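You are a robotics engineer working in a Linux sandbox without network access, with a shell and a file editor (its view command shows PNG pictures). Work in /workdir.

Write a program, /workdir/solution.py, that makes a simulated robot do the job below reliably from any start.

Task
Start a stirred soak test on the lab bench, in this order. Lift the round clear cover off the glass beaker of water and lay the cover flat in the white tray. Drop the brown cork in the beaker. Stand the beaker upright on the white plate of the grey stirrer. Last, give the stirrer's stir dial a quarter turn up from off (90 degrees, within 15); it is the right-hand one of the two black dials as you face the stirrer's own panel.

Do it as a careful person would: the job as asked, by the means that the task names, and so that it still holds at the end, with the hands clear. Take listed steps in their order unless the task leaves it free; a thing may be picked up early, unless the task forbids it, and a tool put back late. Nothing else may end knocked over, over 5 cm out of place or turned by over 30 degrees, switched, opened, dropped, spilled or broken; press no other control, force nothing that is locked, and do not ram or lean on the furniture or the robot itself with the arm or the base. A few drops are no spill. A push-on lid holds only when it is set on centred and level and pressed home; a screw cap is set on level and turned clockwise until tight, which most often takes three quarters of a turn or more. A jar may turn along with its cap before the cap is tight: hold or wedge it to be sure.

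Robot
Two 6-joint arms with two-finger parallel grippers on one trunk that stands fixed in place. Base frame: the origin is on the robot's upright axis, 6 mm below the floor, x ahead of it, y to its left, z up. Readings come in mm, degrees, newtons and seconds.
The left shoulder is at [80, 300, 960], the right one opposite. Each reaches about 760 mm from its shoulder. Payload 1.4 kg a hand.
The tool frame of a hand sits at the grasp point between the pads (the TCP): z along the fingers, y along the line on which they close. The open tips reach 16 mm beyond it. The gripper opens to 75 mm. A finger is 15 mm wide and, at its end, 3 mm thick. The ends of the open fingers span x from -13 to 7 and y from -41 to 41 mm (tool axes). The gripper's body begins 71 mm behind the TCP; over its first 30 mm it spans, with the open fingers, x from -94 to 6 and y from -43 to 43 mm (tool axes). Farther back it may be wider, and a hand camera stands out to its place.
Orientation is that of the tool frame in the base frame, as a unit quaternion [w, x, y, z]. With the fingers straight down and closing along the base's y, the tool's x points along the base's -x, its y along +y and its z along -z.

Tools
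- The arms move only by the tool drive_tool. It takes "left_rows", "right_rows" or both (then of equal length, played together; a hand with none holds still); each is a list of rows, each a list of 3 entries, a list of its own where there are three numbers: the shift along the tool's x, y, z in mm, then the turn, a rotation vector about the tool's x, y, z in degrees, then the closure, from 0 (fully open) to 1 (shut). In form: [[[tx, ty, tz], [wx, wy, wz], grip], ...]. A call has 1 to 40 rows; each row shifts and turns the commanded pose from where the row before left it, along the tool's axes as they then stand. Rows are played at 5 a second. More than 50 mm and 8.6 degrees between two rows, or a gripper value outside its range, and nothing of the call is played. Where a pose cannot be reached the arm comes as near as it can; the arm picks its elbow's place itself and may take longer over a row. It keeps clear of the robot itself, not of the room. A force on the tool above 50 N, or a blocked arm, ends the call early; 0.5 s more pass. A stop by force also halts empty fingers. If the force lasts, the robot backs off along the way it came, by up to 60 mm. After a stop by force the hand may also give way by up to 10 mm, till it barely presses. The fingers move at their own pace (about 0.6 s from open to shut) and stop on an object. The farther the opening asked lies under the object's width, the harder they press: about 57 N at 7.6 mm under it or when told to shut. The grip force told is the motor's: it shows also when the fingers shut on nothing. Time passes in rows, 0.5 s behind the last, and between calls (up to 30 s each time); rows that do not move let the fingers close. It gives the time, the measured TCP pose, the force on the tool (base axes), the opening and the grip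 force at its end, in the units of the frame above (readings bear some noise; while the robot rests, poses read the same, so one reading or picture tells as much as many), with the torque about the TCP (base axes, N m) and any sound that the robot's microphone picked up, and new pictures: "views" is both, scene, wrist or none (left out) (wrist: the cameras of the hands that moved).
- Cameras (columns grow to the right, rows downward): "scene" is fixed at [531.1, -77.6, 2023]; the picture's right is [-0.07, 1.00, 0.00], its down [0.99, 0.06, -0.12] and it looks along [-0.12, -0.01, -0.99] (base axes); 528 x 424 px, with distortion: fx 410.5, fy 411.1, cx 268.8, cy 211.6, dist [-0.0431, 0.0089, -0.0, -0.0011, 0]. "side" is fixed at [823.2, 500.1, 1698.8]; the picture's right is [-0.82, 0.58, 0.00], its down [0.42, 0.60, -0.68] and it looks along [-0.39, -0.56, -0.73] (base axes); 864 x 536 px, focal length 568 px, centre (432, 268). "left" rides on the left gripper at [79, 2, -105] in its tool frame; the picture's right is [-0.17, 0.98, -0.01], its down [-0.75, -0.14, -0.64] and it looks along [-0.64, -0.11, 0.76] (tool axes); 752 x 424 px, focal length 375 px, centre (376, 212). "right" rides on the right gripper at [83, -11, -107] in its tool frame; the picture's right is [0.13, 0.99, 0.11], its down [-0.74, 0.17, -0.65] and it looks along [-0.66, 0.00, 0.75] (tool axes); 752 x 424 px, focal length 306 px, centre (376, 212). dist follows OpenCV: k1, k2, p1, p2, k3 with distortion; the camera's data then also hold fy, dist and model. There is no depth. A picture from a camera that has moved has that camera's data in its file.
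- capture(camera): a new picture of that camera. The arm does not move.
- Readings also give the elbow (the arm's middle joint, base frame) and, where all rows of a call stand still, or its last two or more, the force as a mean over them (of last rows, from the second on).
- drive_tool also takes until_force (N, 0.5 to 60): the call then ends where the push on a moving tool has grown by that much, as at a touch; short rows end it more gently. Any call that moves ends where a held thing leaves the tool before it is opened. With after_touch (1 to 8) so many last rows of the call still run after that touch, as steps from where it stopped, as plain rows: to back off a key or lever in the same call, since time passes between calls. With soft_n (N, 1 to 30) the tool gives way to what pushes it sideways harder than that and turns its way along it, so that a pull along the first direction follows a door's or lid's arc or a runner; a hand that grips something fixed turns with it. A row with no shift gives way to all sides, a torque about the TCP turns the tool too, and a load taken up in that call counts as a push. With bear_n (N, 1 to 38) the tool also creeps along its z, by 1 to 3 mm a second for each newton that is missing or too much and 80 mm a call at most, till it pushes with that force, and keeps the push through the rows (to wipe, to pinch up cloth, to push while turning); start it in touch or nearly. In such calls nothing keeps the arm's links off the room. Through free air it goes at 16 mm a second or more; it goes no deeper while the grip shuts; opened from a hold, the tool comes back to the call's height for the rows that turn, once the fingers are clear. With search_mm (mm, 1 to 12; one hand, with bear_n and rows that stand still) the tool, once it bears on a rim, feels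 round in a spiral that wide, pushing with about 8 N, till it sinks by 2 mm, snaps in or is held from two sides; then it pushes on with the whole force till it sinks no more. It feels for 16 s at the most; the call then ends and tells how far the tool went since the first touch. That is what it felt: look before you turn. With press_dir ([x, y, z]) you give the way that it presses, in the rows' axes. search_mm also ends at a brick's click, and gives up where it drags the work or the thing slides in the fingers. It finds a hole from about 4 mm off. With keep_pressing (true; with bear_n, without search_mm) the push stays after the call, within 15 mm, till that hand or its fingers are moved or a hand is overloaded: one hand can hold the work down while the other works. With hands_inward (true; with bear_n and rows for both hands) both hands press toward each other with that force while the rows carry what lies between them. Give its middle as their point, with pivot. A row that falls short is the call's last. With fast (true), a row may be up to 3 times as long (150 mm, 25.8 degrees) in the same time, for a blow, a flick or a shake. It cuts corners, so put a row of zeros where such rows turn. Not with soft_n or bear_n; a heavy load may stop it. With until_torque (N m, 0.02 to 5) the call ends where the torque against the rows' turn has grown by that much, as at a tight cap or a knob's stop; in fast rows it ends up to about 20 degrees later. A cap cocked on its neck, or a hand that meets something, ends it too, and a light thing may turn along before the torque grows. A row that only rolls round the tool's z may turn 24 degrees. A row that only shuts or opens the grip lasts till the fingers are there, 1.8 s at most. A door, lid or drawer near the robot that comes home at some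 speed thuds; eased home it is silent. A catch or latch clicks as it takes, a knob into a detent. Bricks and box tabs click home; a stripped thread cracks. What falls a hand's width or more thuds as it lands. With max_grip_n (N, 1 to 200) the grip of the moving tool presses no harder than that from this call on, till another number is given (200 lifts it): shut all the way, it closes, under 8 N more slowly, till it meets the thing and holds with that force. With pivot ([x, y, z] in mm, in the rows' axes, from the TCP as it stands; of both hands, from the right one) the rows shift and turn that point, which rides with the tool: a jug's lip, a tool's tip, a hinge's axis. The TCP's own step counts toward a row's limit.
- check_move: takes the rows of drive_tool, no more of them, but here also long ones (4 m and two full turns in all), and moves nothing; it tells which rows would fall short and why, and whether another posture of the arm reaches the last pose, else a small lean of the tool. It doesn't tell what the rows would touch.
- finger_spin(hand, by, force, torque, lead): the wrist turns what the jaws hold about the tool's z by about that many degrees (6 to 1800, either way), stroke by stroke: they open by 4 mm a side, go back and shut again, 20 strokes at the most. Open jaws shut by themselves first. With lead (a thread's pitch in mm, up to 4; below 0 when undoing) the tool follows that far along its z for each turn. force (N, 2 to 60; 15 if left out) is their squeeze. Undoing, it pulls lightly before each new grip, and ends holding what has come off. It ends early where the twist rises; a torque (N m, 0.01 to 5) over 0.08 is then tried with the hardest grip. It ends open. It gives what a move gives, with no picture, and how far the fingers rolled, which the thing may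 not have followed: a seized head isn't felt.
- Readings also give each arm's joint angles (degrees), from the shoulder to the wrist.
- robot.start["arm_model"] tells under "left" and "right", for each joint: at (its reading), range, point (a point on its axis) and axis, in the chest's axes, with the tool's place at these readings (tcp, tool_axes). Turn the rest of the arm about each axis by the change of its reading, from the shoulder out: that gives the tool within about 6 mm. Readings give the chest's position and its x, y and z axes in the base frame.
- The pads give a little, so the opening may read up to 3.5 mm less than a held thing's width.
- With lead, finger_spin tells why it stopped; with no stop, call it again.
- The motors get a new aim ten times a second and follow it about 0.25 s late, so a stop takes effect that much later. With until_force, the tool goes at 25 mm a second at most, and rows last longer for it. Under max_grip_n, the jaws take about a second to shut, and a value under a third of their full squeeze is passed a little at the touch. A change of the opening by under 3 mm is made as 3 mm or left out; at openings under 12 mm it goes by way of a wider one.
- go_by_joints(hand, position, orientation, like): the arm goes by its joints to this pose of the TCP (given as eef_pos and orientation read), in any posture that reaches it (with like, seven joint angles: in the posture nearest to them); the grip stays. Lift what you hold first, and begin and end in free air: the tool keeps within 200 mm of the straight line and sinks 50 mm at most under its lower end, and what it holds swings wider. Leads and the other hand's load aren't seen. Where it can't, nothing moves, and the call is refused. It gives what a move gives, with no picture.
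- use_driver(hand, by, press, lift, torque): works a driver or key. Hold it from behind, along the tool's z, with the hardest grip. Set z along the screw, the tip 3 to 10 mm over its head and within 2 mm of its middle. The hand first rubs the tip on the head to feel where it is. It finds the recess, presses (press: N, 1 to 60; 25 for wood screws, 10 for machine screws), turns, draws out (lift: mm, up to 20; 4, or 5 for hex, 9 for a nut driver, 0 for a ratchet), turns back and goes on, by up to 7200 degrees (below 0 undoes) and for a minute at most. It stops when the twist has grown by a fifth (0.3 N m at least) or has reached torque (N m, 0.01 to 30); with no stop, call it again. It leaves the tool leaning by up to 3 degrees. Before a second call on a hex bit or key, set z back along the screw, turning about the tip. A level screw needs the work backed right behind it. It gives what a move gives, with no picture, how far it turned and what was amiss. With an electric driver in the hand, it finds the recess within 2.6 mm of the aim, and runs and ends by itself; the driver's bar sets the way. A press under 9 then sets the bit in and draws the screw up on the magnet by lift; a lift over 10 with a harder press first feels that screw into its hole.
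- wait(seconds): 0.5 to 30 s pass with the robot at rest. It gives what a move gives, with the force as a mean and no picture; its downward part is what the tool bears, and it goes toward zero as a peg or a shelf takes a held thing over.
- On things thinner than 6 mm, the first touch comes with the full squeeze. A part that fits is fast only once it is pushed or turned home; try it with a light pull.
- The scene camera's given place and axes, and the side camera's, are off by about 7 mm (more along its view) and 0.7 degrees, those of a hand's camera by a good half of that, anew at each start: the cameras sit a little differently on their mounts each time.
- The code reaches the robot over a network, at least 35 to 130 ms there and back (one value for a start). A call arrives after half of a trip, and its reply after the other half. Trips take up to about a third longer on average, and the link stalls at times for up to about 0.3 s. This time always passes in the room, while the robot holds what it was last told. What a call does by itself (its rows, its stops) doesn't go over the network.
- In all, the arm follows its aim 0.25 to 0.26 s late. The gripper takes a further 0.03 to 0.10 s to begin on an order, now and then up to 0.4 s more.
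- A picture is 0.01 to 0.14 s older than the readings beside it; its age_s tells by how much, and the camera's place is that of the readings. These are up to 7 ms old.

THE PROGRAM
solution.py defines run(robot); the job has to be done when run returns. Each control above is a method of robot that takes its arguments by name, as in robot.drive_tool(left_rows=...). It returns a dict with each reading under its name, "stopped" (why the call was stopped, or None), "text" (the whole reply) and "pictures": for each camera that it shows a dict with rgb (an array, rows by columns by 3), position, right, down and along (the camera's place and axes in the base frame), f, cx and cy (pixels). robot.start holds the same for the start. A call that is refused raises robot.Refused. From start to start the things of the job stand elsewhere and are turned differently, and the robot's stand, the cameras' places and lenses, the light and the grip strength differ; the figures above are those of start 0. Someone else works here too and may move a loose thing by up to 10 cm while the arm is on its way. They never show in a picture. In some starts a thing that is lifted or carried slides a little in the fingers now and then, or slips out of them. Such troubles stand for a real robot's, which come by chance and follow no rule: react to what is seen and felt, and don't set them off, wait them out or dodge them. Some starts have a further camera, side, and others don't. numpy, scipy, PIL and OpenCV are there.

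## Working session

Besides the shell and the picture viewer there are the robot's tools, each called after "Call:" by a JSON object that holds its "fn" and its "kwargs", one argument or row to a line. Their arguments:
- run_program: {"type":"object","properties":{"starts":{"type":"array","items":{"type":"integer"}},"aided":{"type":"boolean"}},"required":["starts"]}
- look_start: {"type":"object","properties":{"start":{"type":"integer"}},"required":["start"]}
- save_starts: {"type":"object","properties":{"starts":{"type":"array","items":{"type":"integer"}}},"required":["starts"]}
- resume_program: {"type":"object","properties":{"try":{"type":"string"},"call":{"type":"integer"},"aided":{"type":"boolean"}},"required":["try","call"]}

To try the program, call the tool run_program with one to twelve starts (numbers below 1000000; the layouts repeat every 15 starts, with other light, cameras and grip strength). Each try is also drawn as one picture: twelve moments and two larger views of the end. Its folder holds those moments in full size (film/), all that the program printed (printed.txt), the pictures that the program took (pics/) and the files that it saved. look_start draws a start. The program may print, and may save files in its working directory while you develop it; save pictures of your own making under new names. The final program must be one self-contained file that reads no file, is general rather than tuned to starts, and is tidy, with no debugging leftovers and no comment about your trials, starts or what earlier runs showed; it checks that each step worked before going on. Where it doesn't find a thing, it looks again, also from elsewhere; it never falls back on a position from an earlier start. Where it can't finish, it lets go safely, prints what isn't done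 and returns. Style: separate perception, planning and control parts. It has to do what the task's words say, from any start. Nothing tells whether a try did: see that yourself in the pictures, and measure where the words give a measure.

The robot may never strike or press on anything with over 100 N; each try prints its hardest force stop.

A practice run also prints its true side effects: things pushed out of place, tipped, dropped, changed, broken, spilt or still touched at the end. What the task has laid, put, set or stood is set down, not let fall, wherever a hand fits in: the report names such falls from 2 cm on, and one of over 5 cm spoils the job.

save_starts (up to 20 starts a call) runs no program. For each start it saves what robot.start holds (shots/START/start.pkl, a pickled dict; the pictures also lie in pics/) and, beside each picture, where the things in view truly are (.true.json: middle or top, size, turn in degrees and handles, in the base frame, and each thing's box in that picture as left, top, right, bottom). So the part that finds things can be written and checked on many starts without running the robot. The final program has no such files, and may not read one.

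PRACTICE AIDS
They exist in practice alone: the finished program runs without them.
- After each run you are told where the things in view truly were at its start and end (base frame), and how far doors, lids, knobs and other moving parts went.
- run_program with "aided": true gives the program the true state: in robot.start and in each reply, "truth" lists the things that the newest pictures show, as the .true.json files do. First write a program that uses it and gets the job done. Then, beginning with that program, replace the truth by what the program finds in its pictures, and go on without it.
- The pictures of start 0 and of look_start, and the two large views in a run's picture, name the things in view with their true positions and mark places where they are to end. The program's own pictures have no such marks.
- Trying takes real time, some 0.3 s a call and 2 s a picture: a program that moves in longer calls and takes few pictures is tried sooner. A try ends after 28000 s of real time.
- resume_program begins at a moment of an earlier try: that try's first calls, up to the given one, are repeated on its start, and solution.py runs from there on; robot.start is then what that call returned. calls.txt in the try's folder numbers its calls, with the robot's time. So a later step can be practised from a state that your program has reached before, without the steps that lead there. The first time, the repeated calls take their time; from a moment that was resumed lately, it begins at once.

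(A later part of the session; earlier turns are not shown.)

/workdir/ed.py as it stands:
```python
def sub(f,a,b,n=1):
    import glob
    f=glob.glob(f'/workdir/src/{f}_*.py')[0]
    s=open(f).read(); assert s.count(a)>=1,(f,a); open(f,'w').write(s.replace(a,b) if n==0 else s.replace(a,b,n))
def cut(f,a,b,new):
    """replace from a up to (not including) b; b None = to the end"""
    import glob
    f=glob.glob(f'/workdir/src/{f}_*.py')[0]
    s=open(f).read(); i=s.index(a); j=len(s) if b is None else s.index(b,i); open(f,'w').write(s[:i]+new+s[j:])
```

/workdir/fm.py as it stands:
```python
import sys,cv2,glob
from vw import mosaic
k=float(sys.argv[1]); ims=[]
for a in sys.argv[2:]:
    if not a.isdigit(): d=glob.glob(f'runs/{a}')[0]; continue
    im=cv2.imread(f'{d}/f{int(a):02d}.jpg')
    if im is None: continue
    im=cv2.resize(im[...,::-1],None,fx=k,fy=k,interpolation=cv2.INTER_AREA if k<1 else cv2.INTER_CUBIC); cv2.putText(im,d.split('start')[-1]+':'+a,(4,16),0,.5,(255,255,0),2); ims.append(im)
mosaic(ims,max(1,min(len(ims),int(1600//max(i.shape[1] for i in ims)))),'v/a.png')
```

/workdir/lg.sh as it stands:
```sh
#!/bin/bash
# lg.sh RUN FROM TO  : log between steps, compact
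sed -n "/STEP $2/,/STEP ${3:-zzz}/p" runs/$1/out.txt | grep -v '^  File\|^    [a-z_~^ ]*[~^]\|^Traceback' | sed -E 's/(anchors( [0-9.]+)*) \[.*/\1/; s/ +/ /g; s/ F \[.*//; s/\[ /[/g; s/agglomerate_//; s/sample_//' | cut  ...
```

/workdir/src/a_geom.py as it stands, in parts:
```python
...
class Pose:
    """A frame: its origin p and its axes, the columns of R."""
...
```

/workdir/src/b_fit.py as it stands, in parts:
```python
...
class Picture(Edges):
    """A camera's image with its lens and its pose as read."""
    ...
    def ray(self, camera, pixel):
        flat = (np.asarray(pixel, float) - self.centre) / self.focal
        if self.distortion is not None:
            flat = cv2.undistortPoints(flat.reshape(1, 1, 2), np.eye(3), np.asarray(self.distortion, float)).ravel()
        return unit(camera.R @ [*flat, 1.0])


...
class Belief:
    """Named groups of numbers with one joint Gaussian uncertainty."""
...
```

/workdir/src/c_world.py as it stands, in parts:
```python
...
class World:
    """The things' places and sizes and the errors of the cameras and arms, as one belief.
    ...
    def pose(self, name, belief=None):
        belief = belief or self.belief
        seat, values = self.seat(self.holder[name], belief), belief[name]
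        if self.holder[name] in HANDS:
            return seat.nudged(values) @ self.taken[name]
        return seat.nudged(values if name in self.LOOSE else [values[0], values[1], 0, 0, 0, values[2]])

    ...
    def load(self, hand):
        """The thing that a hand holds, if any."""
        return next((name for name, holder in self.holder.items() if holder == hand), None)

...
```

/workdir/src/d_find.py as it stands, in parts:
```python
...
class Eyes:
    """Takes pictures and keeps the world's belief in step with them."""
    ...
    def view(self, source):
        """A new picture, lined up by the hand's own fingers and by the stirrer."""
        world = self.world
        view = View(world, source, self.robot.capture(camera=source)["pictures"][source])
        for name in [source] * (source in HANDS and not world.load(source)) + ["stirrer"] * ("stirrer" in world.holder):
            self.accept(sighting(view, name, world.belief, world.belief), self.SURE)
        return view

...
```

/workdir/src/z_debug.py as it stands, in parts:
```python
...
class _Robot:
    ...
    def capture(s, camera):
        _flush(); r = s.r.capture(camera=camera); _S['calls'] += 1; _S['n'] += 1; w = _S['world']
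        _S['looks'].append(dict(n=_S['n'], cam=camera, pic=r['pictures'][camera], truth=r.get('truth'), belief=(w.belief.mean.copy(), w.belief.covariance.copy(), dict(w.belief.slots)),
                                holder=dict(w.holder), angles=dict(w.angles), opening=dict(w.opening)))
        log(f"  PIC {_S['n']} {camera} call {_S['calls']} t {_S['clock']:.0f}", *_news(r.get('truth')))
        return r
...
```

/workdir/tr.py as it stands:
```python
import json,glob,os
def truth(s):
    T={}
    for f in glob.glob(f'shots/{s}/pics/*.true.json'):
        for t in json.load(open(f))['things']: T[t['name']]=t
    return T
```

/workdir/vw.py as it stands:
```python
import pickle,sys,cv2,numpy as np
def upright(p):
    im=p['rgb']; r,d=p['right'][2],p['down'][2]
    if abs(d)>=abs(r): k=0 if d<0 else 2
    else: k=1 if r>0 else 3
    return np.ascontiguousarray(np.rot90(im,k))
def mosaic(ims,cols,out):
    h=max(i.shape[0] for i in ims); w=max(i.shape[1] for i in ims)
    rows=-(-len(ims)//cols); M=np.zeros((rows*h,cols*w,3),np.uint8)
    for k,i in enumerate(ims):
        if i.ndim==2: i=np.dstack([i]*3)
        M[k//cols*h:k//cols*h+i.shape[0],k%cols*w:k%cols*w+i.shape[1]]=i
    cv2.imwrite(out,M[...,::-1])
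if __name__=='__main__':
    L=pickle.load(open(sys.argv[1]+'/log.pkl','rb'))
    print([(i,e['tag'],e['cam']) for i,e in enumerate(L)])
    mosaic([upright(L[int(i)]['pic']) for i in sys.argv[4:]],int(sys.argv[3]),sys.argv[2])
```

Call:
{"fn": "run_program", "kwargs": {
  "starts": [11,20,29,24,16,21],
  "aided": true
}}

```text
start 11: the program ran to its end; ended at 302 s after 137 calls; force stops 0; side effects: none; picture: runs/010_start11/film.png
truly, at the start (base frame, mm): sample pot lid middle [680.0, -127.0, 948.0], turned -169.0 degrees; white weighing tray top [714.0, -281.0, 858.0], turned 82.0 degrees; agglomerate cork middle [618.0, 242.0, 865.0], turned 180.0 degrees; lab beaker middle [681.0, -126.0, 900.0], turned -169.0 degrees; plate top [744.0, 56.0, 950.0], turned -77.0 degrees; stirrer plate stir dial middle [607.0, -22.0, 902.0], turned to 0.0 degrees (shut 0.0, open 180.0); lab bottle middle [603.0, 405.0, 917.0], turned -114.0 degrees; cap middle [603.0, 405.0, 973.0], turned -114.0 degrees; stirrer plate heat dial middle [587.0, 63.0, 902.0], turned to 270.0 degrees (shut 270.0, open 0.0); weighing tray middle [714.0, -281.0, 868.0], turned 82.0 degrees; wet bench left drawer middle [687.0, 333.0, 745.0], slid to 0.0 (shut 0.0, open 319.0); wet bench right drawer middle [686.0, -273.0, 745.0], slid to -0.0 (shut 0.0, open 319.0); water jug middle [600.0, -575.0, 929.0], turned -37.0 degrees; sponge middle [642.0, 589.0, 870.0]; stirrer plate middle [729.0, 52.0, 902.0], turned -77.0 degrees
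truly, at the end (base frame, mm): sample pot lid middle [722.0, -281.0, 860.0], turned 177.0 degrees; white weighing tray top [714.0, -281.0, 858.0], turned 82.0 degrees; agglomerate cork middle [710.0, 69.0, 976.0], turned -164.0 degrees; lab beaker middle [709.0, 69.0, 996.0], turned -160.0 degrees; plate top [744.0, 56.0, 950.0], turned -77.0 degrees; stirrer plate stir dial middle [607.0, -22.0, 902.0], turned to 89.9 degrees (shut 0.0, open 180.0); cap middle [603.0, 405.0, 973.0], turned -114.0 degrees; lab bottle middle [603.0, 405.0, 917.0], turned -114.0 degrees
truly, parts that move: stirrer plate stir dial turns from 0 (shut) to 180 (open) degrees: 0 at the start, 0 to 89.9 on the way, 89.9 at the end; stirrer plate heat dial turns from 270 (shut) to 0 (open) degrees: 270 at the start, 270 to 270 on the way, 270 at the end; wet bench left drawer slides from 0 (shut) to 319 (open) mm: 0 at the start, 0 to 0 on the way, 0 at the end; wet bench right drawer slides from 0 (shut) to 319 (open) mm: -0 at the start, -0 to -0 on the way, -0 at the end; lab balance tare button slides from 0 (shut) to 2 (open) mm: -0 at the start, -0 to -0 on the way, -0 at the end; lab balance side door slides from 0 (shut) to 104 (open) mm: 0 at the start, 0 to 0 on the way, 0 at the end
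The soak test is running.

start 20: the program ran to its end; ended at 119 s after 58 calls; force stops 0; side effects: weighing tray hangs over the edge; picture: runs/010_start20/film.png
truly, at the start (base frame, mm): sample pot lid middle [506.0, -473.0, 941.0], turned 152.0 degrees; white weighing tray top [354.0, -518.0, 851.0], turned -43.0 degrees; agglomerate cork middle [704.0, -159.0, 859.0], turned 136.0 degrees; lab beaker middle [508.0, -474.0, 893.0], turned 152.0 degrees; plate top [659.0, -365.0, 944.0], turned -153.0 degrees; stirrer plate stir dial middle [553.0, -250.0, 895.0], turned to 0.0 degrees (shut 0.0, open 180.0); water jug middle [215.0, -689.0, 915.0], turned -128.0 degrees; weighing tray middle [354.0, -518.0, 861.0], turned -43.0 degrees; wet bench right drawer middle [395.0, -574.0, 739.0], slid to 0.0 (shut 0.0, open 318.0); lab balance tare button middle [428.0, -814.0, 906.0], slid to -0.0 (shut 0.0, open 2.0); soak jar middle [-27.0, -885.0, 899.0], turned -179.0 degrees
truly, at the end (base frame, mm): sample pot lid middle [273.0, -473.0, 866.0], turned 134.0 degrees; white weighing tray top [315.0, -502.0, 851.0], turned -45.0 degrees; agglomerate cork middle [704.0, -159.0, 859.0], turned 136.0 degrees; lab beaker middle [508.0, -474.0, 893.0], turned 152.0 degrees; plate top [659.0, -365.0, 944.0], turned -153.0 degrees; stirrer plate stir dial middle [553.0, -250.0, 895.0], turned to 0.0 degrees (shut 0.0, open 180.0); weighing tray middle [315.0, -502.0, 861.0], turned -45.0 degrees; water jug middle [215.0, -689.0, 915.0], turned -128.0 degrees; wet bench right drawer middle [395.0, -574.0, 739.0], slid to 0.0 (shut 0.0, open 318.0); lab balance tare button middle [428.0, -814.0, 906.0], slid to -0.0 (shut 0.0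, open 2.0)
truly, parts that move: stirrer plate stir dial turns from 0 (shut) to 180 (open) degrees: 0 at the start, 0 to 0 on the way, 0 at the end; wet bench right drawer slides from 0 (shut) to 318 (open) mm: 0 at the start, 0 to 0 on the way, 0 at the end; lab balance tare button slides from 0 (shut) to 2 (open) mm: -0 at the start, -0 to -0 on the way, -0 at the end; stirrer plate heat dial turns from 270 (shut) to 0 (open) degrees: 270 at the start, 270 to 270 on the way, 270 at the end
Setback: the cover isn't where it was
Setback: the right arm stopped short (out of reach)
Setback: the right arm stopped short (out of reach)
Setback: the right arm stopped short (out of reach)
Setback: the right arm stopped short (out of reach)
Setback: the right arm stopped short (out of reach)
Not done: lay the cover in the tray, drop the cork in the beaker, stand the beaker on the stirrer, turn the stir dial, clear the hands

start 29: the program ran to its end; ended at 217 s after 106 calls; force stops 0; side effects: none; picture: runs/010_start29/film.png
truly, at the start (base frame, mm): sample pot lid middle [512.0, -480.0, 938.0], turned 115.0 degrees; white weighing tray top [359.0, -622.0, 848.0], turned -51.0 degrees; agglomerate cork middle [745.0, -195.0, 856.0], turned 128.0 degrees; lab beaker middle [512.0, -482.0, 890.0], turned 115.0 degrees; plate top [667.0, -386.0, 941.0], turned -155.0 degrees; stirrer plate stir dial middle [565.0, -267.0, 892.0], turned to 0.0 degrees (shut 0.0, open 180.0); water jug middle [171.0, -733.0, 920.0], turned -93.0 degrees; weighing tray middle [359.0, -622.0, 859.0], turned -51.0 degrees; wet bench right drawer middle [384.0, -566.0, 736.0], slid to 0.0 (shut 0.0, open 318.0); lab balance tare button middle [385.0,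 -809.0, 903.0], slid to -0.0 (shut 0.0, open 2.0); soak jar middle [-79.0, -821.0, 898.0], turned -156.0 degrees; soak jar middle [-18.0, -914.0, 898.0], turned -180.0 degrees; soak jar middle [61.0, -984.0, 898.0], turned -168.0 degrees
truly, at the end (base frame, mm): sample pot lid middle [367.0, -627.0, 851.0], turned 109.0 degrees; white weighing tray top [359.0, -621.0, 848.0], turned -51.0 degrees; agglomerate cork middle [666.0, -384.0, 966.0], turned 124.0 degrees; lab beaker middle [669.0, -388.0, 986.0], turned 129.0 degrees; plate top [667.0, -386.0, 941.0], turned -155.0 degrees; stirrer plate stir dial middle [564.0, -268.0, 892.0], turned to 89.8 degrees (shut 0.0, open 180.0)
truly, parts that move: stirrer plate stir dial turns from 0 (shut) to 180 (open) degrees: 0 at the start, 0 to 89.8 on the way, 89.8 at the end; wet bench right drawer slides from 0 (shut) to 318 (open) mm: 0 at the start, 0 to 0 on the way, 0 at the end; lab balance tare button slides from 0 (shut) to 2 (open) mm: -0 at the start, -0 to -0 on the way, -0 at the end; stirrer plate heat dial turns from 270 (shut) to 0 (open) degrees: 270 at the start, 270 to 270 on the way, 270 at the end; lab balance side door slides from 0 (shut) to 104 (open) mm: 0 at the start, 0 to 0 on the way, 0 at the end; wet bench left drawer slides from 0 (shut) to 318 (open) mm: 0 at the start, 0 to 0 on the way, 0 at the end
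The soak test is running.

start 24: the program ran to its end; ended at 246 s after 117 calls; force stops 0; side effects: none; picture: runs/010_start24/film.png
truly, at the start (base frame, mm): sample pot lid middle [644.0, -41.0, 1039.0], turned -163.0 degrees; white weighing tray top [666.0, -257.0, 939.0], turned 67.0 degrees; agglomerate cork middle [576.0, 361.0, 948.0], turned -179.0 degrees; lab beaker middle [646.0, -40.0, 986.0], turned -163.0 degrees; plate top [722.0, 162.0, 1041.0], turned -89.0 degrees; stirrer plate stir dial middle [556.0, 112.0, 988.0], turned to 0.0 degrees (shut 0.0, open 180.0); stirrer plate heat dial middle [555.0, 207.0, 988.0], turned to 270.0 degrees (shut 270.0, open 0.0); lab bottle middle [559.0, 525.0, 1002.0], turned -102.0 degrees; weighing tray middle [666.0, -257.0, 951.0], turned 67.0 degrees; wet bench right drawer middle [664.0, -205.0, 815.0], slid to -0.0 (shut 0.0, open 352.0); cap middle [559.0, 525.0, 1062.0], turned -102.0 degrees; wet bench left drawer middle [650.0, 464.0, 815.0], slid to 0.0 (shut 0.0, open 352.0); water jug middle [659.0, -518.0, 1017.0], turned -46.0 degrees; stirrer plate middle [705.0, 162.0, 988.0], turned -89.0 degrees
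truly, at the end (base frame, mm): sample pot lid middle [673.0, -257.0, 942.0], turned 177.0 degrees; white weighing tray top [666.0, -257.0, 939.0], turned 67.0 degrees; lab beaker middle [693.0, 164.0, 1092.0], turned 40.0 degrees; plate top [722.0, 162.0, 1041.0], turned -89.0 degrees; stirrer plate stir dial middle [556.0, 112.0, 988.0], turned to 90.1 degrees (shut 0.0, open 180.0); stirrer plate heat dial middle [555.0, 207.0, 988.0], turned to 270.0 degrees (shut 270.0, open 0.0); cap middle [559.0, 525.0, 1062.0], turned -102.0 degrees; lab bottle middle [559.0, 525.0, 1002.0], turned -102.0 degrees
truly, parts that move: stirrer plate stir dial turns from 0 (shut) to 180 (open) degrees: 0 at the start, 0 to 90.2 on the way, 90.1 at the end; stirrer plate heat dial turns from 270 (shut) to 0 (open) degrees: 270 at the start, 270 to 270 on the way, 270 at the end; wet bench right drawer slides from 0 (shut) to 352 (open) mm: -0 at the start, -0 to -0 on the way, -0 at the end; wet bench left drawer slides from 0 (shut) to 352 (open) mm: 0 at the start, 0 to 0 on the way, 0 at the end; lab balance tare button slides from 0 (shut) to 2 (open) mm: -0 at the start, -0 to -0 on the way, -0 at the end; lab balance side door slides from 0 (shut) to 115 (open) mm: 0 at the start, 0 to 0 on the way, 0 at the end
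The soak test is running.

start 16: the program ran to its end; ended at 239 s after 109 calls; force stops 0; side effects: none; picture: runs/010_start16/film.png
truly, at the start (base frame, mm): sample pot lid middle [658.0, -138.0, 933.0], turned -169.0 degrees; white weighing tray top [531.0, -255.0, 843.0], turned 80.0 degrees; agglomerate cork middle [584.0, 228.0, 851.0], turned -180.0 degrees; lab beaker middle [660.0, -138.0, 885.0], turned -169.0 degrees; plate top [695.0, 48.0, 935.0], turned -102.0 degrees; stirrer plate stir dial middle [539.0, 36.0, 887.0], turned to 0.0 degrees (shut 0.0, open 180.0); weighing tray middle [531.0, -255.0, 853.0], turned 80.0 degrees; lab bottle middle [567.0, 391.0, 907.0], turned -90.0 degrees; cap middle [567.0, 391.0, 967.0], turned -90.0 degrees; stirrer plate heat dial middle [557.0, 120.0, 887.0], turned to 270.0 degrees (shut 270.0, open 0.0); water jug middle [613.0, -507.0, 906.0], turned -35.0 degrees; wet bench right drawer middle [653.0, -283.0, 731.0], slid to 0.0 (shut 0.0, open 317.0); wet bench left drawer middle [652.0, 319.0, 731.0], slid to 0.0 (shut 0.0, open 317.0); sponge middle [598.0, 564.0, 855.0]; stirrer plate middle [680.0, 51.0, 887.0], turned -102.0 degrees; measuring cylinder middle [775.0, 507.0, 959.0], turned 171.0 degrees
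truly, at the end (base frame, mm): sample pot lid middle [538.0, -256.0, 845.0], turned 170.0 degrees; white weighing tray top [531.0, -255.0, 843.0], turned 80.0 degrees; agglomerate cork middle [660.0, 33.0, 960.0], turned -175.0 degrees; lab beaker middle [669.0, 35.0, 980.0], turned -164.0 degrees; plate top [695.0, 48.0, 935.0], turned -102.0 degrees; stirrer plate stir dial middle [539.0, 36.0, 887.0], turned to 90.0 degrees (shut 0.0, open 180.0); cap middle [567.0, 391.0, 967.0], turned -90.0 degrees; weighing tray middle [531.0, -255.0, 853.0], turned 80.0 degrees; lab bottle middle [567.0, 391.0, 907.0], turned -90.0 degrees; stirrer plate heat dial middle [557.0, 120.0, 887.0], turned to 270.0 degrees (shut 270.0, open 0.0)
truly, parts that move: stirrer plate stir dial turns from 0 (shut) to 180 (open) degrees: 0 at the start, 0 to 90 on the way, 90 at the end; stirrer plate heat dial turns from 270 (shut) to 0 (open) degrees: 270 at the start, 270 to 270 on the way, 270 at the end; wet bench right drawer slides from 0 (shut) to 317 (open) mm: 0 at the start, 0 to 0 on the way, 0 at the end; wet bench left drawer slides from 0 (shut) to 317 (open) mm: 0 at the start, 0 to 0 on the way, 0 at the end; lab balance tare button slides from 0 (shut) to 2 (open) mm: -0 at the start, -0 to -0 on the way, -0 at the end
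The soak test is running.

start 21: the program ran to its end; ended at 237 s after 111 calls; force stops 0; side effects: none; picture: runs/010_start21/film.png
truly, at the start (base frame, mm): sample pot lid middle [664.0, -49.0, 1009.0], turned 167.0 degrees; white weighing tray top [653.0, -326.0, 912.0], turned -15.0 degrees; agglomerate cork middle [620.0, 354.0, 920.0], turned 175.0 degrees; lab beaker middle [666.0, -49.0, 958.0], turned 167.0 degrees; plate top [716.0, 146.0, 1012.0], turned -110.0 degrees; stirrer plate stir dial middle [547.0, 159.0, 960.0], turned to 0.0 degrees (shut 0.0, open 180.0); stirrer plate heat dial middle [580.0, 247.0, 960.0], turned to 270.0 degrees (shut 270.0, open 0.0); weighing tray middle [653.0, -326.0, 923.0], turned -15.0 degrees; water jug middle [560.0, -499.0, 981.0], turned -84.0 degrees; wet bench right drawer middle [646.0, -206.0, 791.0], slid to 0.0 (shut 0.0, open 344.0); lab bottle middle [619.0, 518.0, 975.0], turned -98.0 degrees; cap middle [619.0, 518.0, 1035.0], turned -98.0 degrees; stirrer plate middle [701.0, 152.0, 960.0], turned -110.0 degrees; wet bench left drawer middle [703.0, 446.0, 791.0], slid to 0.0 (shut 0.0, open 344.0)
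truly, at the end (base frame, mm): sample pot lid middle [655.0, -328.0, 915.0], turned 134.0 degrees; white weighing tray top [653.0, -326.0, 912.0], turned -15.0 degrees; agglomerate cork middle [692.0, 143.0, 1039.0], turned 168.0 degrees; lab beaker middle [697.0, 149.0, 1061.0], turned -176.0 degrees; plate top [716.0, 147.0, 1012.0], turned -111.0 degrees; stirrer plate stir dial middle [547.0, 160.0, 960.0], turned to 89.9 degrees (shut 0.0, open 180.0); stirrer plate heat dial middle [580.0, 247.0, 960.0], turned to 270.0 degrees (shut 270.0, open 0.0); water jug middle [560.0, -499.0, 981.0], turned -84.0 degrees; cap middle [619.0, 518.0, 1035.0], turned -98.0 degrees
truly, parts that move: stirrer plate stir dial turns from 0 (shut) to 180 (open) degrees: 0 at the start, 0 to 89.9 on the way, 89.9 at the end; stirrer plate heat dial turns from 270 (shut) to 0 (open) degrees: 270 at the start, 270 to 270 on the way, 270 at the end; wet bench right drawer slides from 0 (shut) to 344 (open) mm: 0 at the start, 0 to 0 on the way, 0 at the end; wet bench left drawer slides from 0 (shut) to 344 (open) mm: 0 at the start, 0 to 0 on the way, 0 at the end; lab balance tare button slides from 0 (shut) to 2 (open) mm: -0 at the start, -0 to -0 on the way, -0 at the end; lab balance side door slides from 0 (shut) to 112 (open) mm: 0 at the start, 0 to 0 on the way, 0 at the end
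The soak test is running.
```

```bash
cd /workdir; W=170 ./lg.sh 010_start20 uncover | sed -n '/PLAN lay/,$p' | grep -v anchors | head -42; python3 fm.py 0.7 010_start20 $(grep -A99 'PLAN lay' runs/010_start20/out.txt | grep PIC | awk '{print $2}' | head -3)
```

```text
 PLAN lay the cover in the tray right c40 y-0 p30 r90 0.0s
 r n9 at [316. -488.3 973.6] miss [0.8 0.7 2.2]
 PIC 11 right call 27 t 72 pot_lid [358, -517, 943] 30
 seen cover True 0.39 0.81 0.81 right [392.1 -568.2 911.7] tilt 25.3 moved [41. -53.7 -33.3] in tool [-19.1 -0.3 125.1]
 seen tray True 0.78 bench [348.8 -518.6 850.1] tilt 0.0 moved [2.5 -6.5 0. ] in tool [-4.5 -86. 99.8] [136.3 183.1 139.9 27.2]
 PLAN lay the cover in the tray right c43 y25 p22 r90 0.1s
 r n12 at [244.4 -467.1 984.2] miss [-1.5 -0.2 0. ]
 PIC 12 right call 29 t 77 pot_lid [296, -485, 961] 21
 seen cover True 0.72 right [342.4 -513.5 941. ] tilt 17.9 moved [-8. 5.2 3.6] in tool [-16.5 -0.4 115.5]
 seen tray True 0.69 0.71 0.71 bench [349. -516.4 850.4] tilt 0.0 moved [0.3 2.2 0.3] in tool [-17.9 -84.1 155.8] [136.6 181. 137.6 27.3]
 r n7 at [254.6 -469.5 918.7] miss [0.2 0.1 -0.7]
 r n2 at [254.4 -469. 909.2] miss [0.5 0.7 -0.6]
 r GRIP 16.0 -> 15.9 0.1 shift [-0.4 0.3 -1.3]
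 r n6 at [258.5 -476.6 896.3] miss [8.7 -8.2 16.9]
 r n9 at [218.8 -454.9 898.6] miss [-2.4 4.9 -7.5]
 PIC 13 right call 35 t 88 pot_lid [270, -470, 867] 19 weighing_tray [316, -502, 861] 0
 seen cover False 0.16 0.16 0.17 0.29 0.28 0.16 0.30 0.30 tray [349. -516.4 854.2] tilt 0.0 moved [0. 0. 0.] in tool [-20. 66.5 133.8]
 SETBACK the cover isn't where it was
STEP regroup call 35 real 206
 l GRIP 90.0 -> 75.0 0.0 shift [0. 0. 0.]
 l GRIP 75.0 -> 75.0 0.1 shift [0. 0. 0.]
 r GRIP 30.6 -> 30.4 0.0 shift [2.6 0.2 4.5]
 TEXT None ["right hand out of reach, approached as far as the arm can: row 7 (row 7: the arm would meet the robot's body; short by 5.0 mm and 1.0 degrees)", "right joint
 SETBACK the right arm stopped short (out of reach)
STEP regroup call 39 real 221
 l GRIP 90.0 -> 75.0 0.1 shift [0. 0. 0.]
 l GRIP 75.0 -> 75.0 0.1 shift [0. 0. 0.]
 r GRIP 45.6 -> 45.8 0.1 shift [0.1 -0.5 0.6]
 TEXT None ["right hand out of reach, approached as far as the arm can: row 1 (row 1: the arm would meet the robot's body; short by 12.0 mm and 2.0 degrees)", "right join
 SETBACK the right arm stopped short (out of reach)
STEP regroup call 43 real 228
 l GRIP 90.0 -> 75.0 0.0 shift [0. 0. 0.]
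 l GRIP 75.0 -> 75.0 0.0 shift [0. 0. 0.]
 r GRIP 60.8 -> 60.7 0.0 shift [-0. 0.1 0. ]
 TEXT None ["right hand out of reach, approached as far as the arm can: row 1 (row 1: the arm would meet the robot's body; short by 11.0 mm and 2.0 degrees)", "right join
 SETBACK the right arm stopped short (out of reach)
STEP regroup call 47 real 233
 l GRIP 90.0 -> 75.0 0.0 shift [0. 0. 0.]
 l GRIP 75.0 -> 75.0 0.1 shift [0. 0. 0.]
 r GRIP 75.7 -> 74.8 0.1 shift [-0.1 0. 0. ]
 TEXT None ["right hand out of reach, approached as far as the arm can: row 1 (row 1: the arm would meet the robot's body; short by 11.0 mm and 2.0 degrees)", "right join
 SETBACK the right arm stopped short (out of reach)
```

View /workdir/runs/010_start20/film.png

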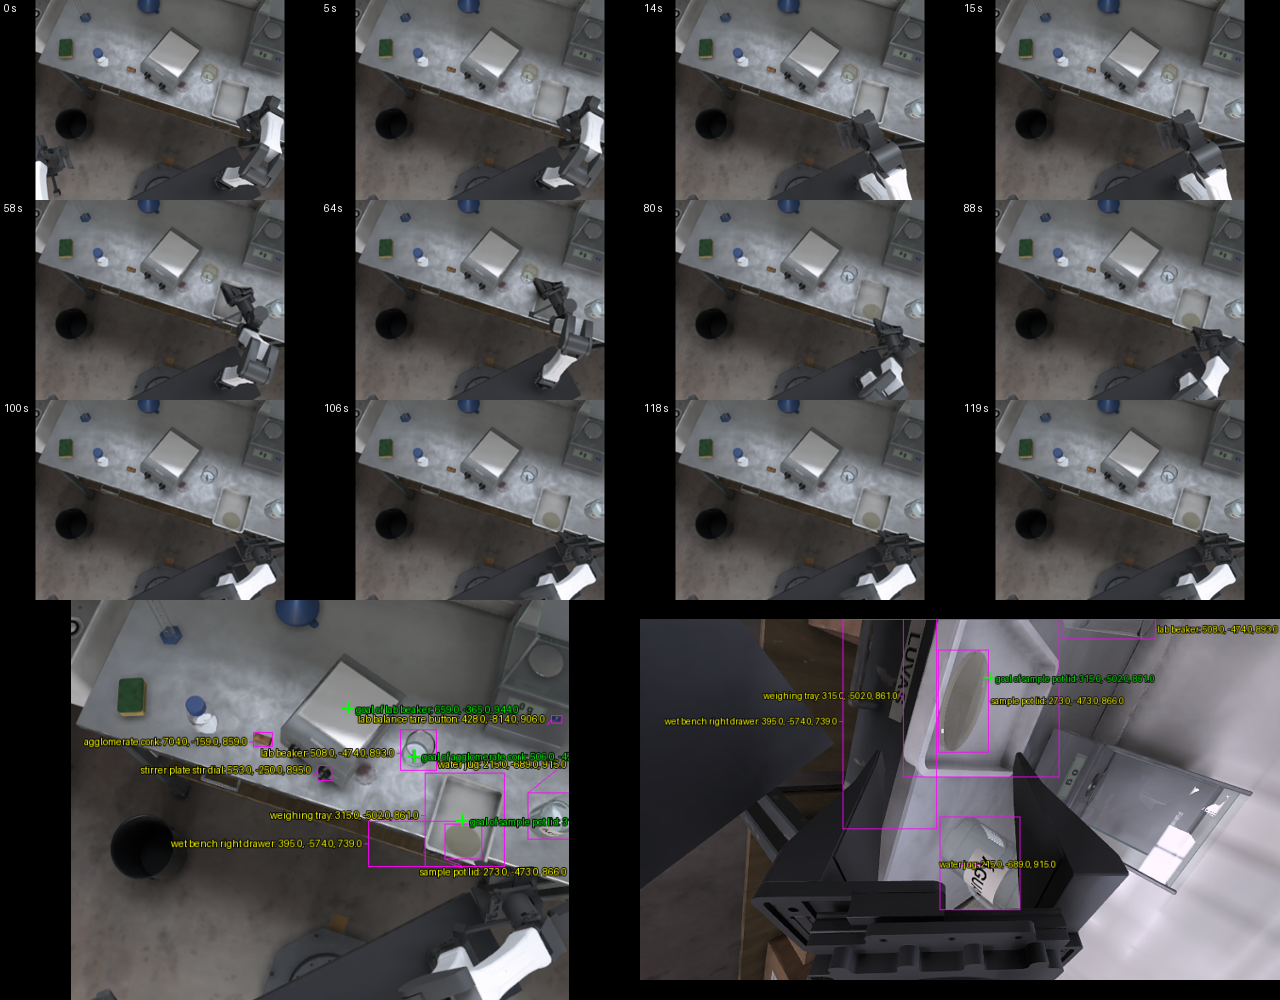

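```bash
cd /workdir && cat >> dev.py <<'E'
def replay(run,n):
    """world and view as they were at picture n of a run"""
    D=pickle.load(open(f'/workdir/runs/{run}/looks.pkl','rb')); L=D['looks'][n-1]; w=World(D['start'])
    w.belief=Belief(*L['belief']); w.holder,w.angles,w.opening=L['holder'],L['angles'],L['opening']
    w.taken={k:Pose(*v) for k,v in L.get('taken',{}).items()}
    class R:
        start=D['start']
        def capture(s,camera): return dict(pictures={camera:L['pic']})
    E=Eyes(R(),w); return w,E,E.view(L['cam']),{t['name']:t for t in L['truth'] or []}
E
python3 - <<'E'
from ed import *
sub('z',"holder=dict(w.holder),","holder=dict(w.holder), taken={k: (v.p, v.R) for k, v in w.taken.items()},")
from dev import *
import pickle
L=pickle.load(open('runs/007_start0/looks.pkl','rb'))['looks'][0]; P=Picture(L['pic'])
for px in ((454,152),(452,71),(205,139),(210,57)):
    r=P.ray(P.pose,px); print([(P.pose.p+r*(z-P.pose.p[2])/r[2]).round() for z in (893,)])
E
W=170 ./lg.sh 010_start20 uncover | grep -B8 'PLAN lay' | head -9;  python3 fm.py 0.7 010_start20 10 11 12; for s in 11 29 24 16 21; do echo $s; grep -h 'seen cover\|SETBACK\|seen beaker True.*\(left\|right\)\|seen cork True.*\(left\|right\)\| dial True' runs/010_start$s/out.txt | sed -E 's/ +/ /g; s/\[[^]]*\] tilt/tilt/; s/dia.*//; s/seen //; s/True //' ; done
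```

```text
[array([193., 431., 893.])]
[array([-50., 425., 893.])]
[array([ 203., -279.,  893.])]
[array([ -44., -286.,  893.])]
 r n2 at [447. -469.2 944.1] miss [2. -0.8 -2.1]
 r n1 at [448.3 -467.6 947.5] miss [-0.6 0.9 1.6]
 r GRIP 0.0 -> 3.9 53.1 shift [-0. -0.3 1.8]
 r n4 at [448.7 -466.2 984. ] miss [-0.3 2.2 -2. ]
 PIC 10 right call 25 t 68 pot_lid [507, -470, 978] 3
 anchors 0.67
 seen cover True 0.44 0.41 0.44 right [500.9 -466.4 977.5] tilt 2.4 moved [0.4 0. 2.8] in tool [-0.3 -3.4 52.2]
 seen beaker True 0.66 0.66 0.66 bench [500. -469.1 850.1] tilt 0.0 moved [-0.3 0.2 0.2] in tool [-3.3 -130.4 57.7] dia 66.9
 PLAN lay the cover in the tray right c40 y-0 p30 r90 0.0s
11
 cover 0.53 0.52 0.35 right tilt 1.4 moved [-0.7 0.7 0.4] in tool [-0. -2.6 51. ]
 cover 0.55 0.67 0.00 right tilt 26.2 moved [-0.3 1. 0.8] in tool [ 0.9 -2. 50.4]
 cover 0.76 tray tilt 0.0 moved [ 7. -1.1 -0. ] in tool [-2.9 11. 94.6]
 cork 0.87 left tilt 8.6 moved [2.7 0. 0.3] in tool [ 1.4 0.4 11.1]
 cork 0.80 left tilt 59.8 moved [ 0.5 -0.2 0.2] in tool [ 1.2 0.3 11.4]
 SETBACK no hand has the reach and the room to carry the beaker
 beaker 0.81 right tilt 1.5 moved [0.4 0.6 0.7] in tool [63.9 0.5 30.8] 
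 beaker 0.82 right tilt 1.2 moved [ 0.2 -0. -0. ] in tool [63.8 0.4 31. ] 
 beaker 0.80 right tilt 1.0 moved [-0.2 -0. -0. ] in tool [63.9 0.5 30.9] 
 beaker 0.74 left tilt 1.6 moved [-1.2 0.6 2.9] in tool [64.9 -0.9 21. ] 
 beaker 0.58 0.71 0.71 left tilt 1.1 moved [-0.1 -0.1 1.1] in tool [63.8 -1. 20.6] 
 beaker 0.62 0.73 0.74 left tilt 0.5 moved [ 1.4 -2.8 1.8] in tool [61.4 -2.5 22.7] 
 
 
29
 cover 0.52 0.51 0.55 right tilt 1.0 moved [0.9 0.9 0.8] in tool [-1. 3. 51.]
 cover 0.63 0.70 0.70 right tilt 25.0 moved [-0.1 -0.2 0.2] in tool [-0.8 2.8 51. ]
 cover 0.81 tray tilt 0.0 moved [ 3.1 -2.1 0.6] in tool [ -3.6 -14.6 90. ]
 cork 0.83 right tilt 19.8 moved [1.4 0.3 5.3] in tool [-4.1 -0.3 7.8]
 cork 0.76 right tilt 11.7 moved [-0.3 0.5 0. ] in tool [-3.8 0.1 7.5]
 cork 0.82 right tilt 11.7 moved [-0.4 0.2 0.1] in tool [-3.5 0.1 7.2]
 beaker 0.72 right tilt 0.6 moved [ 0.3 -0.9 0.3] in tool [58.8 0.1 38. ] 
 beaker 0.70 0.78 0.78 right tilt 1.4 moved [ 0.1 0.2 -0. ] in tool [58.8 0.4 38. ] 
 beaker 0.52 0.70 0.69 right tilt 4.0 moved [-1. -1.1 -0.3] in tool [59.6 -0.9 37.5] 
 
 
24
 cover 0.80 right tilt 0.3 moved [-1. 0.8 1.4] in tool [-1. -2.2 54.3]
 cover 0.78 right tilt 29.8 moved [-0. 0.1 0.1] in tool [-0.9 -2.1 54.3]
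 cover 0.67 0.67 0.67 tray tilt 0.0 moved [ 6.5 -2. -0.1] in tool [-2.8 17. 93.8]
 cork 0.88 left tilt 9.1 moved [2.6 0.1 1.2] in tool [-0.9 0.5 8.4]
 cork 0.69 0.85 0.86 left tilt 44.8 moved [ 4.3 -2.5 1.8] in tool [-4.4 0.5 12.4]
 beaker 0.85 left tilt 1.7 moved [-0.1 -1. 2. ] in tool [81.6 -0.3 33.1] 
 beaker 0.83 left tilt 1.2 moved [-0.1 0.2 0. ] in tool [81.6 -0.1 33. ] 
 beaker 0.71 left tilt 1.6 moved [-0.3 0. -0.1] in tool [81.8 -0.1 32.8] 
 
 
16
 cover 0.69 0.69 0.11 right tilt 0.1 moved [ 0.4 -1.7 0.4] in tool [ 1. -1.5 50.4]
 cover 0.50 0.64 0.45 right tilt 25.5 moved [-0.5 0.1 -0.5] in tool [ 1. -2.2 50.1]
 cover 0.81 tray tilt 0.0 moved [ 5.8 0.7 -0.5] in tool [ 3.4 11.9 93.8]
 cork 0.87 left tilt 3.5 moved [1.1 0.9 0.4] in tool [ 2.6 0.3 10.9]
 cork 0.82 left tilt 40.0 moved [ 0.6 -0.2 0.2] in tool [ 2.5 0.3 11.2]
 beaker 0.84 right tilt 0.5 moved [-0.2 1.9 0.4] in tool [71.4 0.9 32.6] 
 beaker 0.80 right tilt 1.0 moved [ 0.1 -0.1 0.1] in tool [71.4 0.8 32.7] 
 beaker 0.46 0.78 0.38 right tilt 3.2 moved [-1. -2.3 -0.1] in tool [72.3 -0.7 30.9] 
 
 
21
 cover 0.59 0.60 0.44 right tilt 1.4 moved [ 0.2 -1.1 -0.6] in tool [-1.5 -2.7 53.5]
 cover 0.63 0.62 0.39 right tilt 26.7 moved [0. 0.1 0.1] in tool [-1.5 -2.6 53.5]
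 cover 0.70 tray tilt 0.0 moved [ 3.2 0.7 -0.1] in tool [ 0.3 12.4 92.5]
 cork 0.72 left tilt 4.7 moved [ 2.7 -0.1 0.5] in tool [-0.6 -2. 10.5]
 cork 0.64 0.79 0.79 left tilt 28.4 moved [ 5.9 -2.8 2.1] in tool [-4.3 -1.6 16.1]
 beaker 0.83 left tilt 2.2 moved [ 0.5 -0.5 1.6] in tool [71. -0.6 31.5] 
 beaker 0.85 left tilt 1.8 moved [-0.1 0.1 -0. ] in tool [71. -0.6 31.4] 
 beaker 0.59 0.76 0.78 left tilt 1.4 moved [ 0.3 -0.2 0.5] in tool [70.5 -0.7 31.6] 
 
 
```

View /workdir/v/a.png

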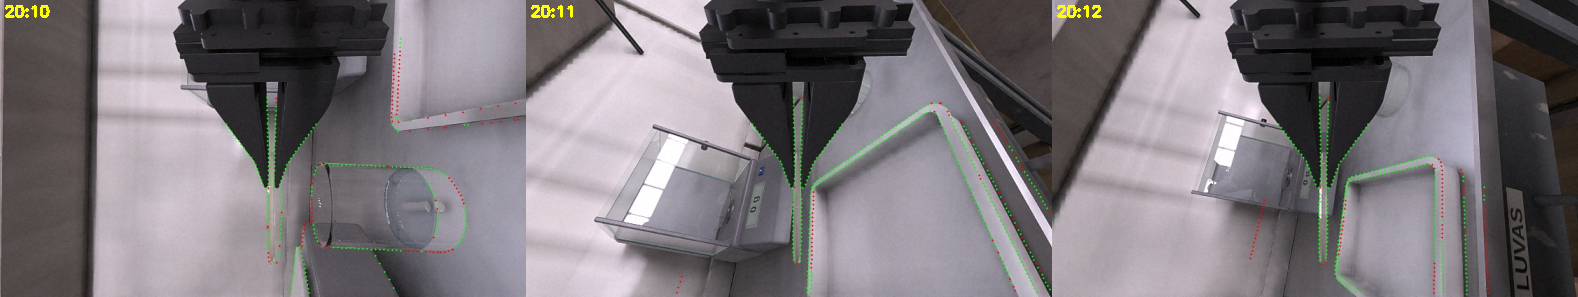

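```bash
cd /workdir && ls && wc -l src/*.py && cat mk.sh && cat ed.py
```

```text
cal.py
cal2.py
cal3.py
cal4.py
cal5.py
cal6.py
cal7.py
cams.pkl
dev.py
dry.py
ed.py
fm.py
lg.sh
mk.sh
ov.py
pics
runs
sh.pkl
shots
solution.py
src
start0
t1.py
t10.py
t11.py
t12.py
t2.py
t3.py
t4.py
t5.py
t6.py
t7.py
t8.py
t9.py
tr.py
v
vw.py
   217 src/a_geom.py
   260 src/b_fit.py
   314 src/c_world.py
   247 src/d_find.py
   289 src/e_plan.py
   133 src/f_control.py
   256 src/g_job.py
    69 src/kin.py
    21 src/x1.py
    38 src/x2.py
    13 src/x3.py
    44 src/xarm.py
    81 src/z_debug.py
  1982 total
#!/bin/bash
# ./mk.sh -> dev build, ./mk.sh final -> clean build
cd /workdir; python3 - "$1" <<'P'
import glob,sys
parts=[open(f).read().strip('\n') for f in sorted(glob.glob('src/[a-h]_*.py'))]
if sys.argv[1]!='final': parts.append(open('src/z_debug.py').read().strip('\n'))
if sys.argv[1].endswith('.py'): parts.append(open(sys.argv[1]).read())
src='\n\n\n'.join(parts)+'\n'; compile(src,'solution.py','exec'); open('solution.py','w').write(src); print(len(src.split('\n')),'lines')
P
def sub(f,a,b,n=1):
    import glob
    f=glob.glob(f'/workdir/src/{f}_*.py')[0]
    s=open(f).read(); assert s.count(a)>=1,(f,a); open(f,'w').write(s.replace(a,b) if n==0 else s.replace(a,b,n))
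def cut(f,a,b,new):
    """replace from a up to (not including) b; b None = to the end"""
    import glob
    f=glob.glob(f'/workdir/src/{f}_*.py')[0]
    s=open(f).read(); i=s.index(a); j=len(s) if b is None else s.index(b,i); open(f,'w').write(s[:i]+new+s[j:])
```

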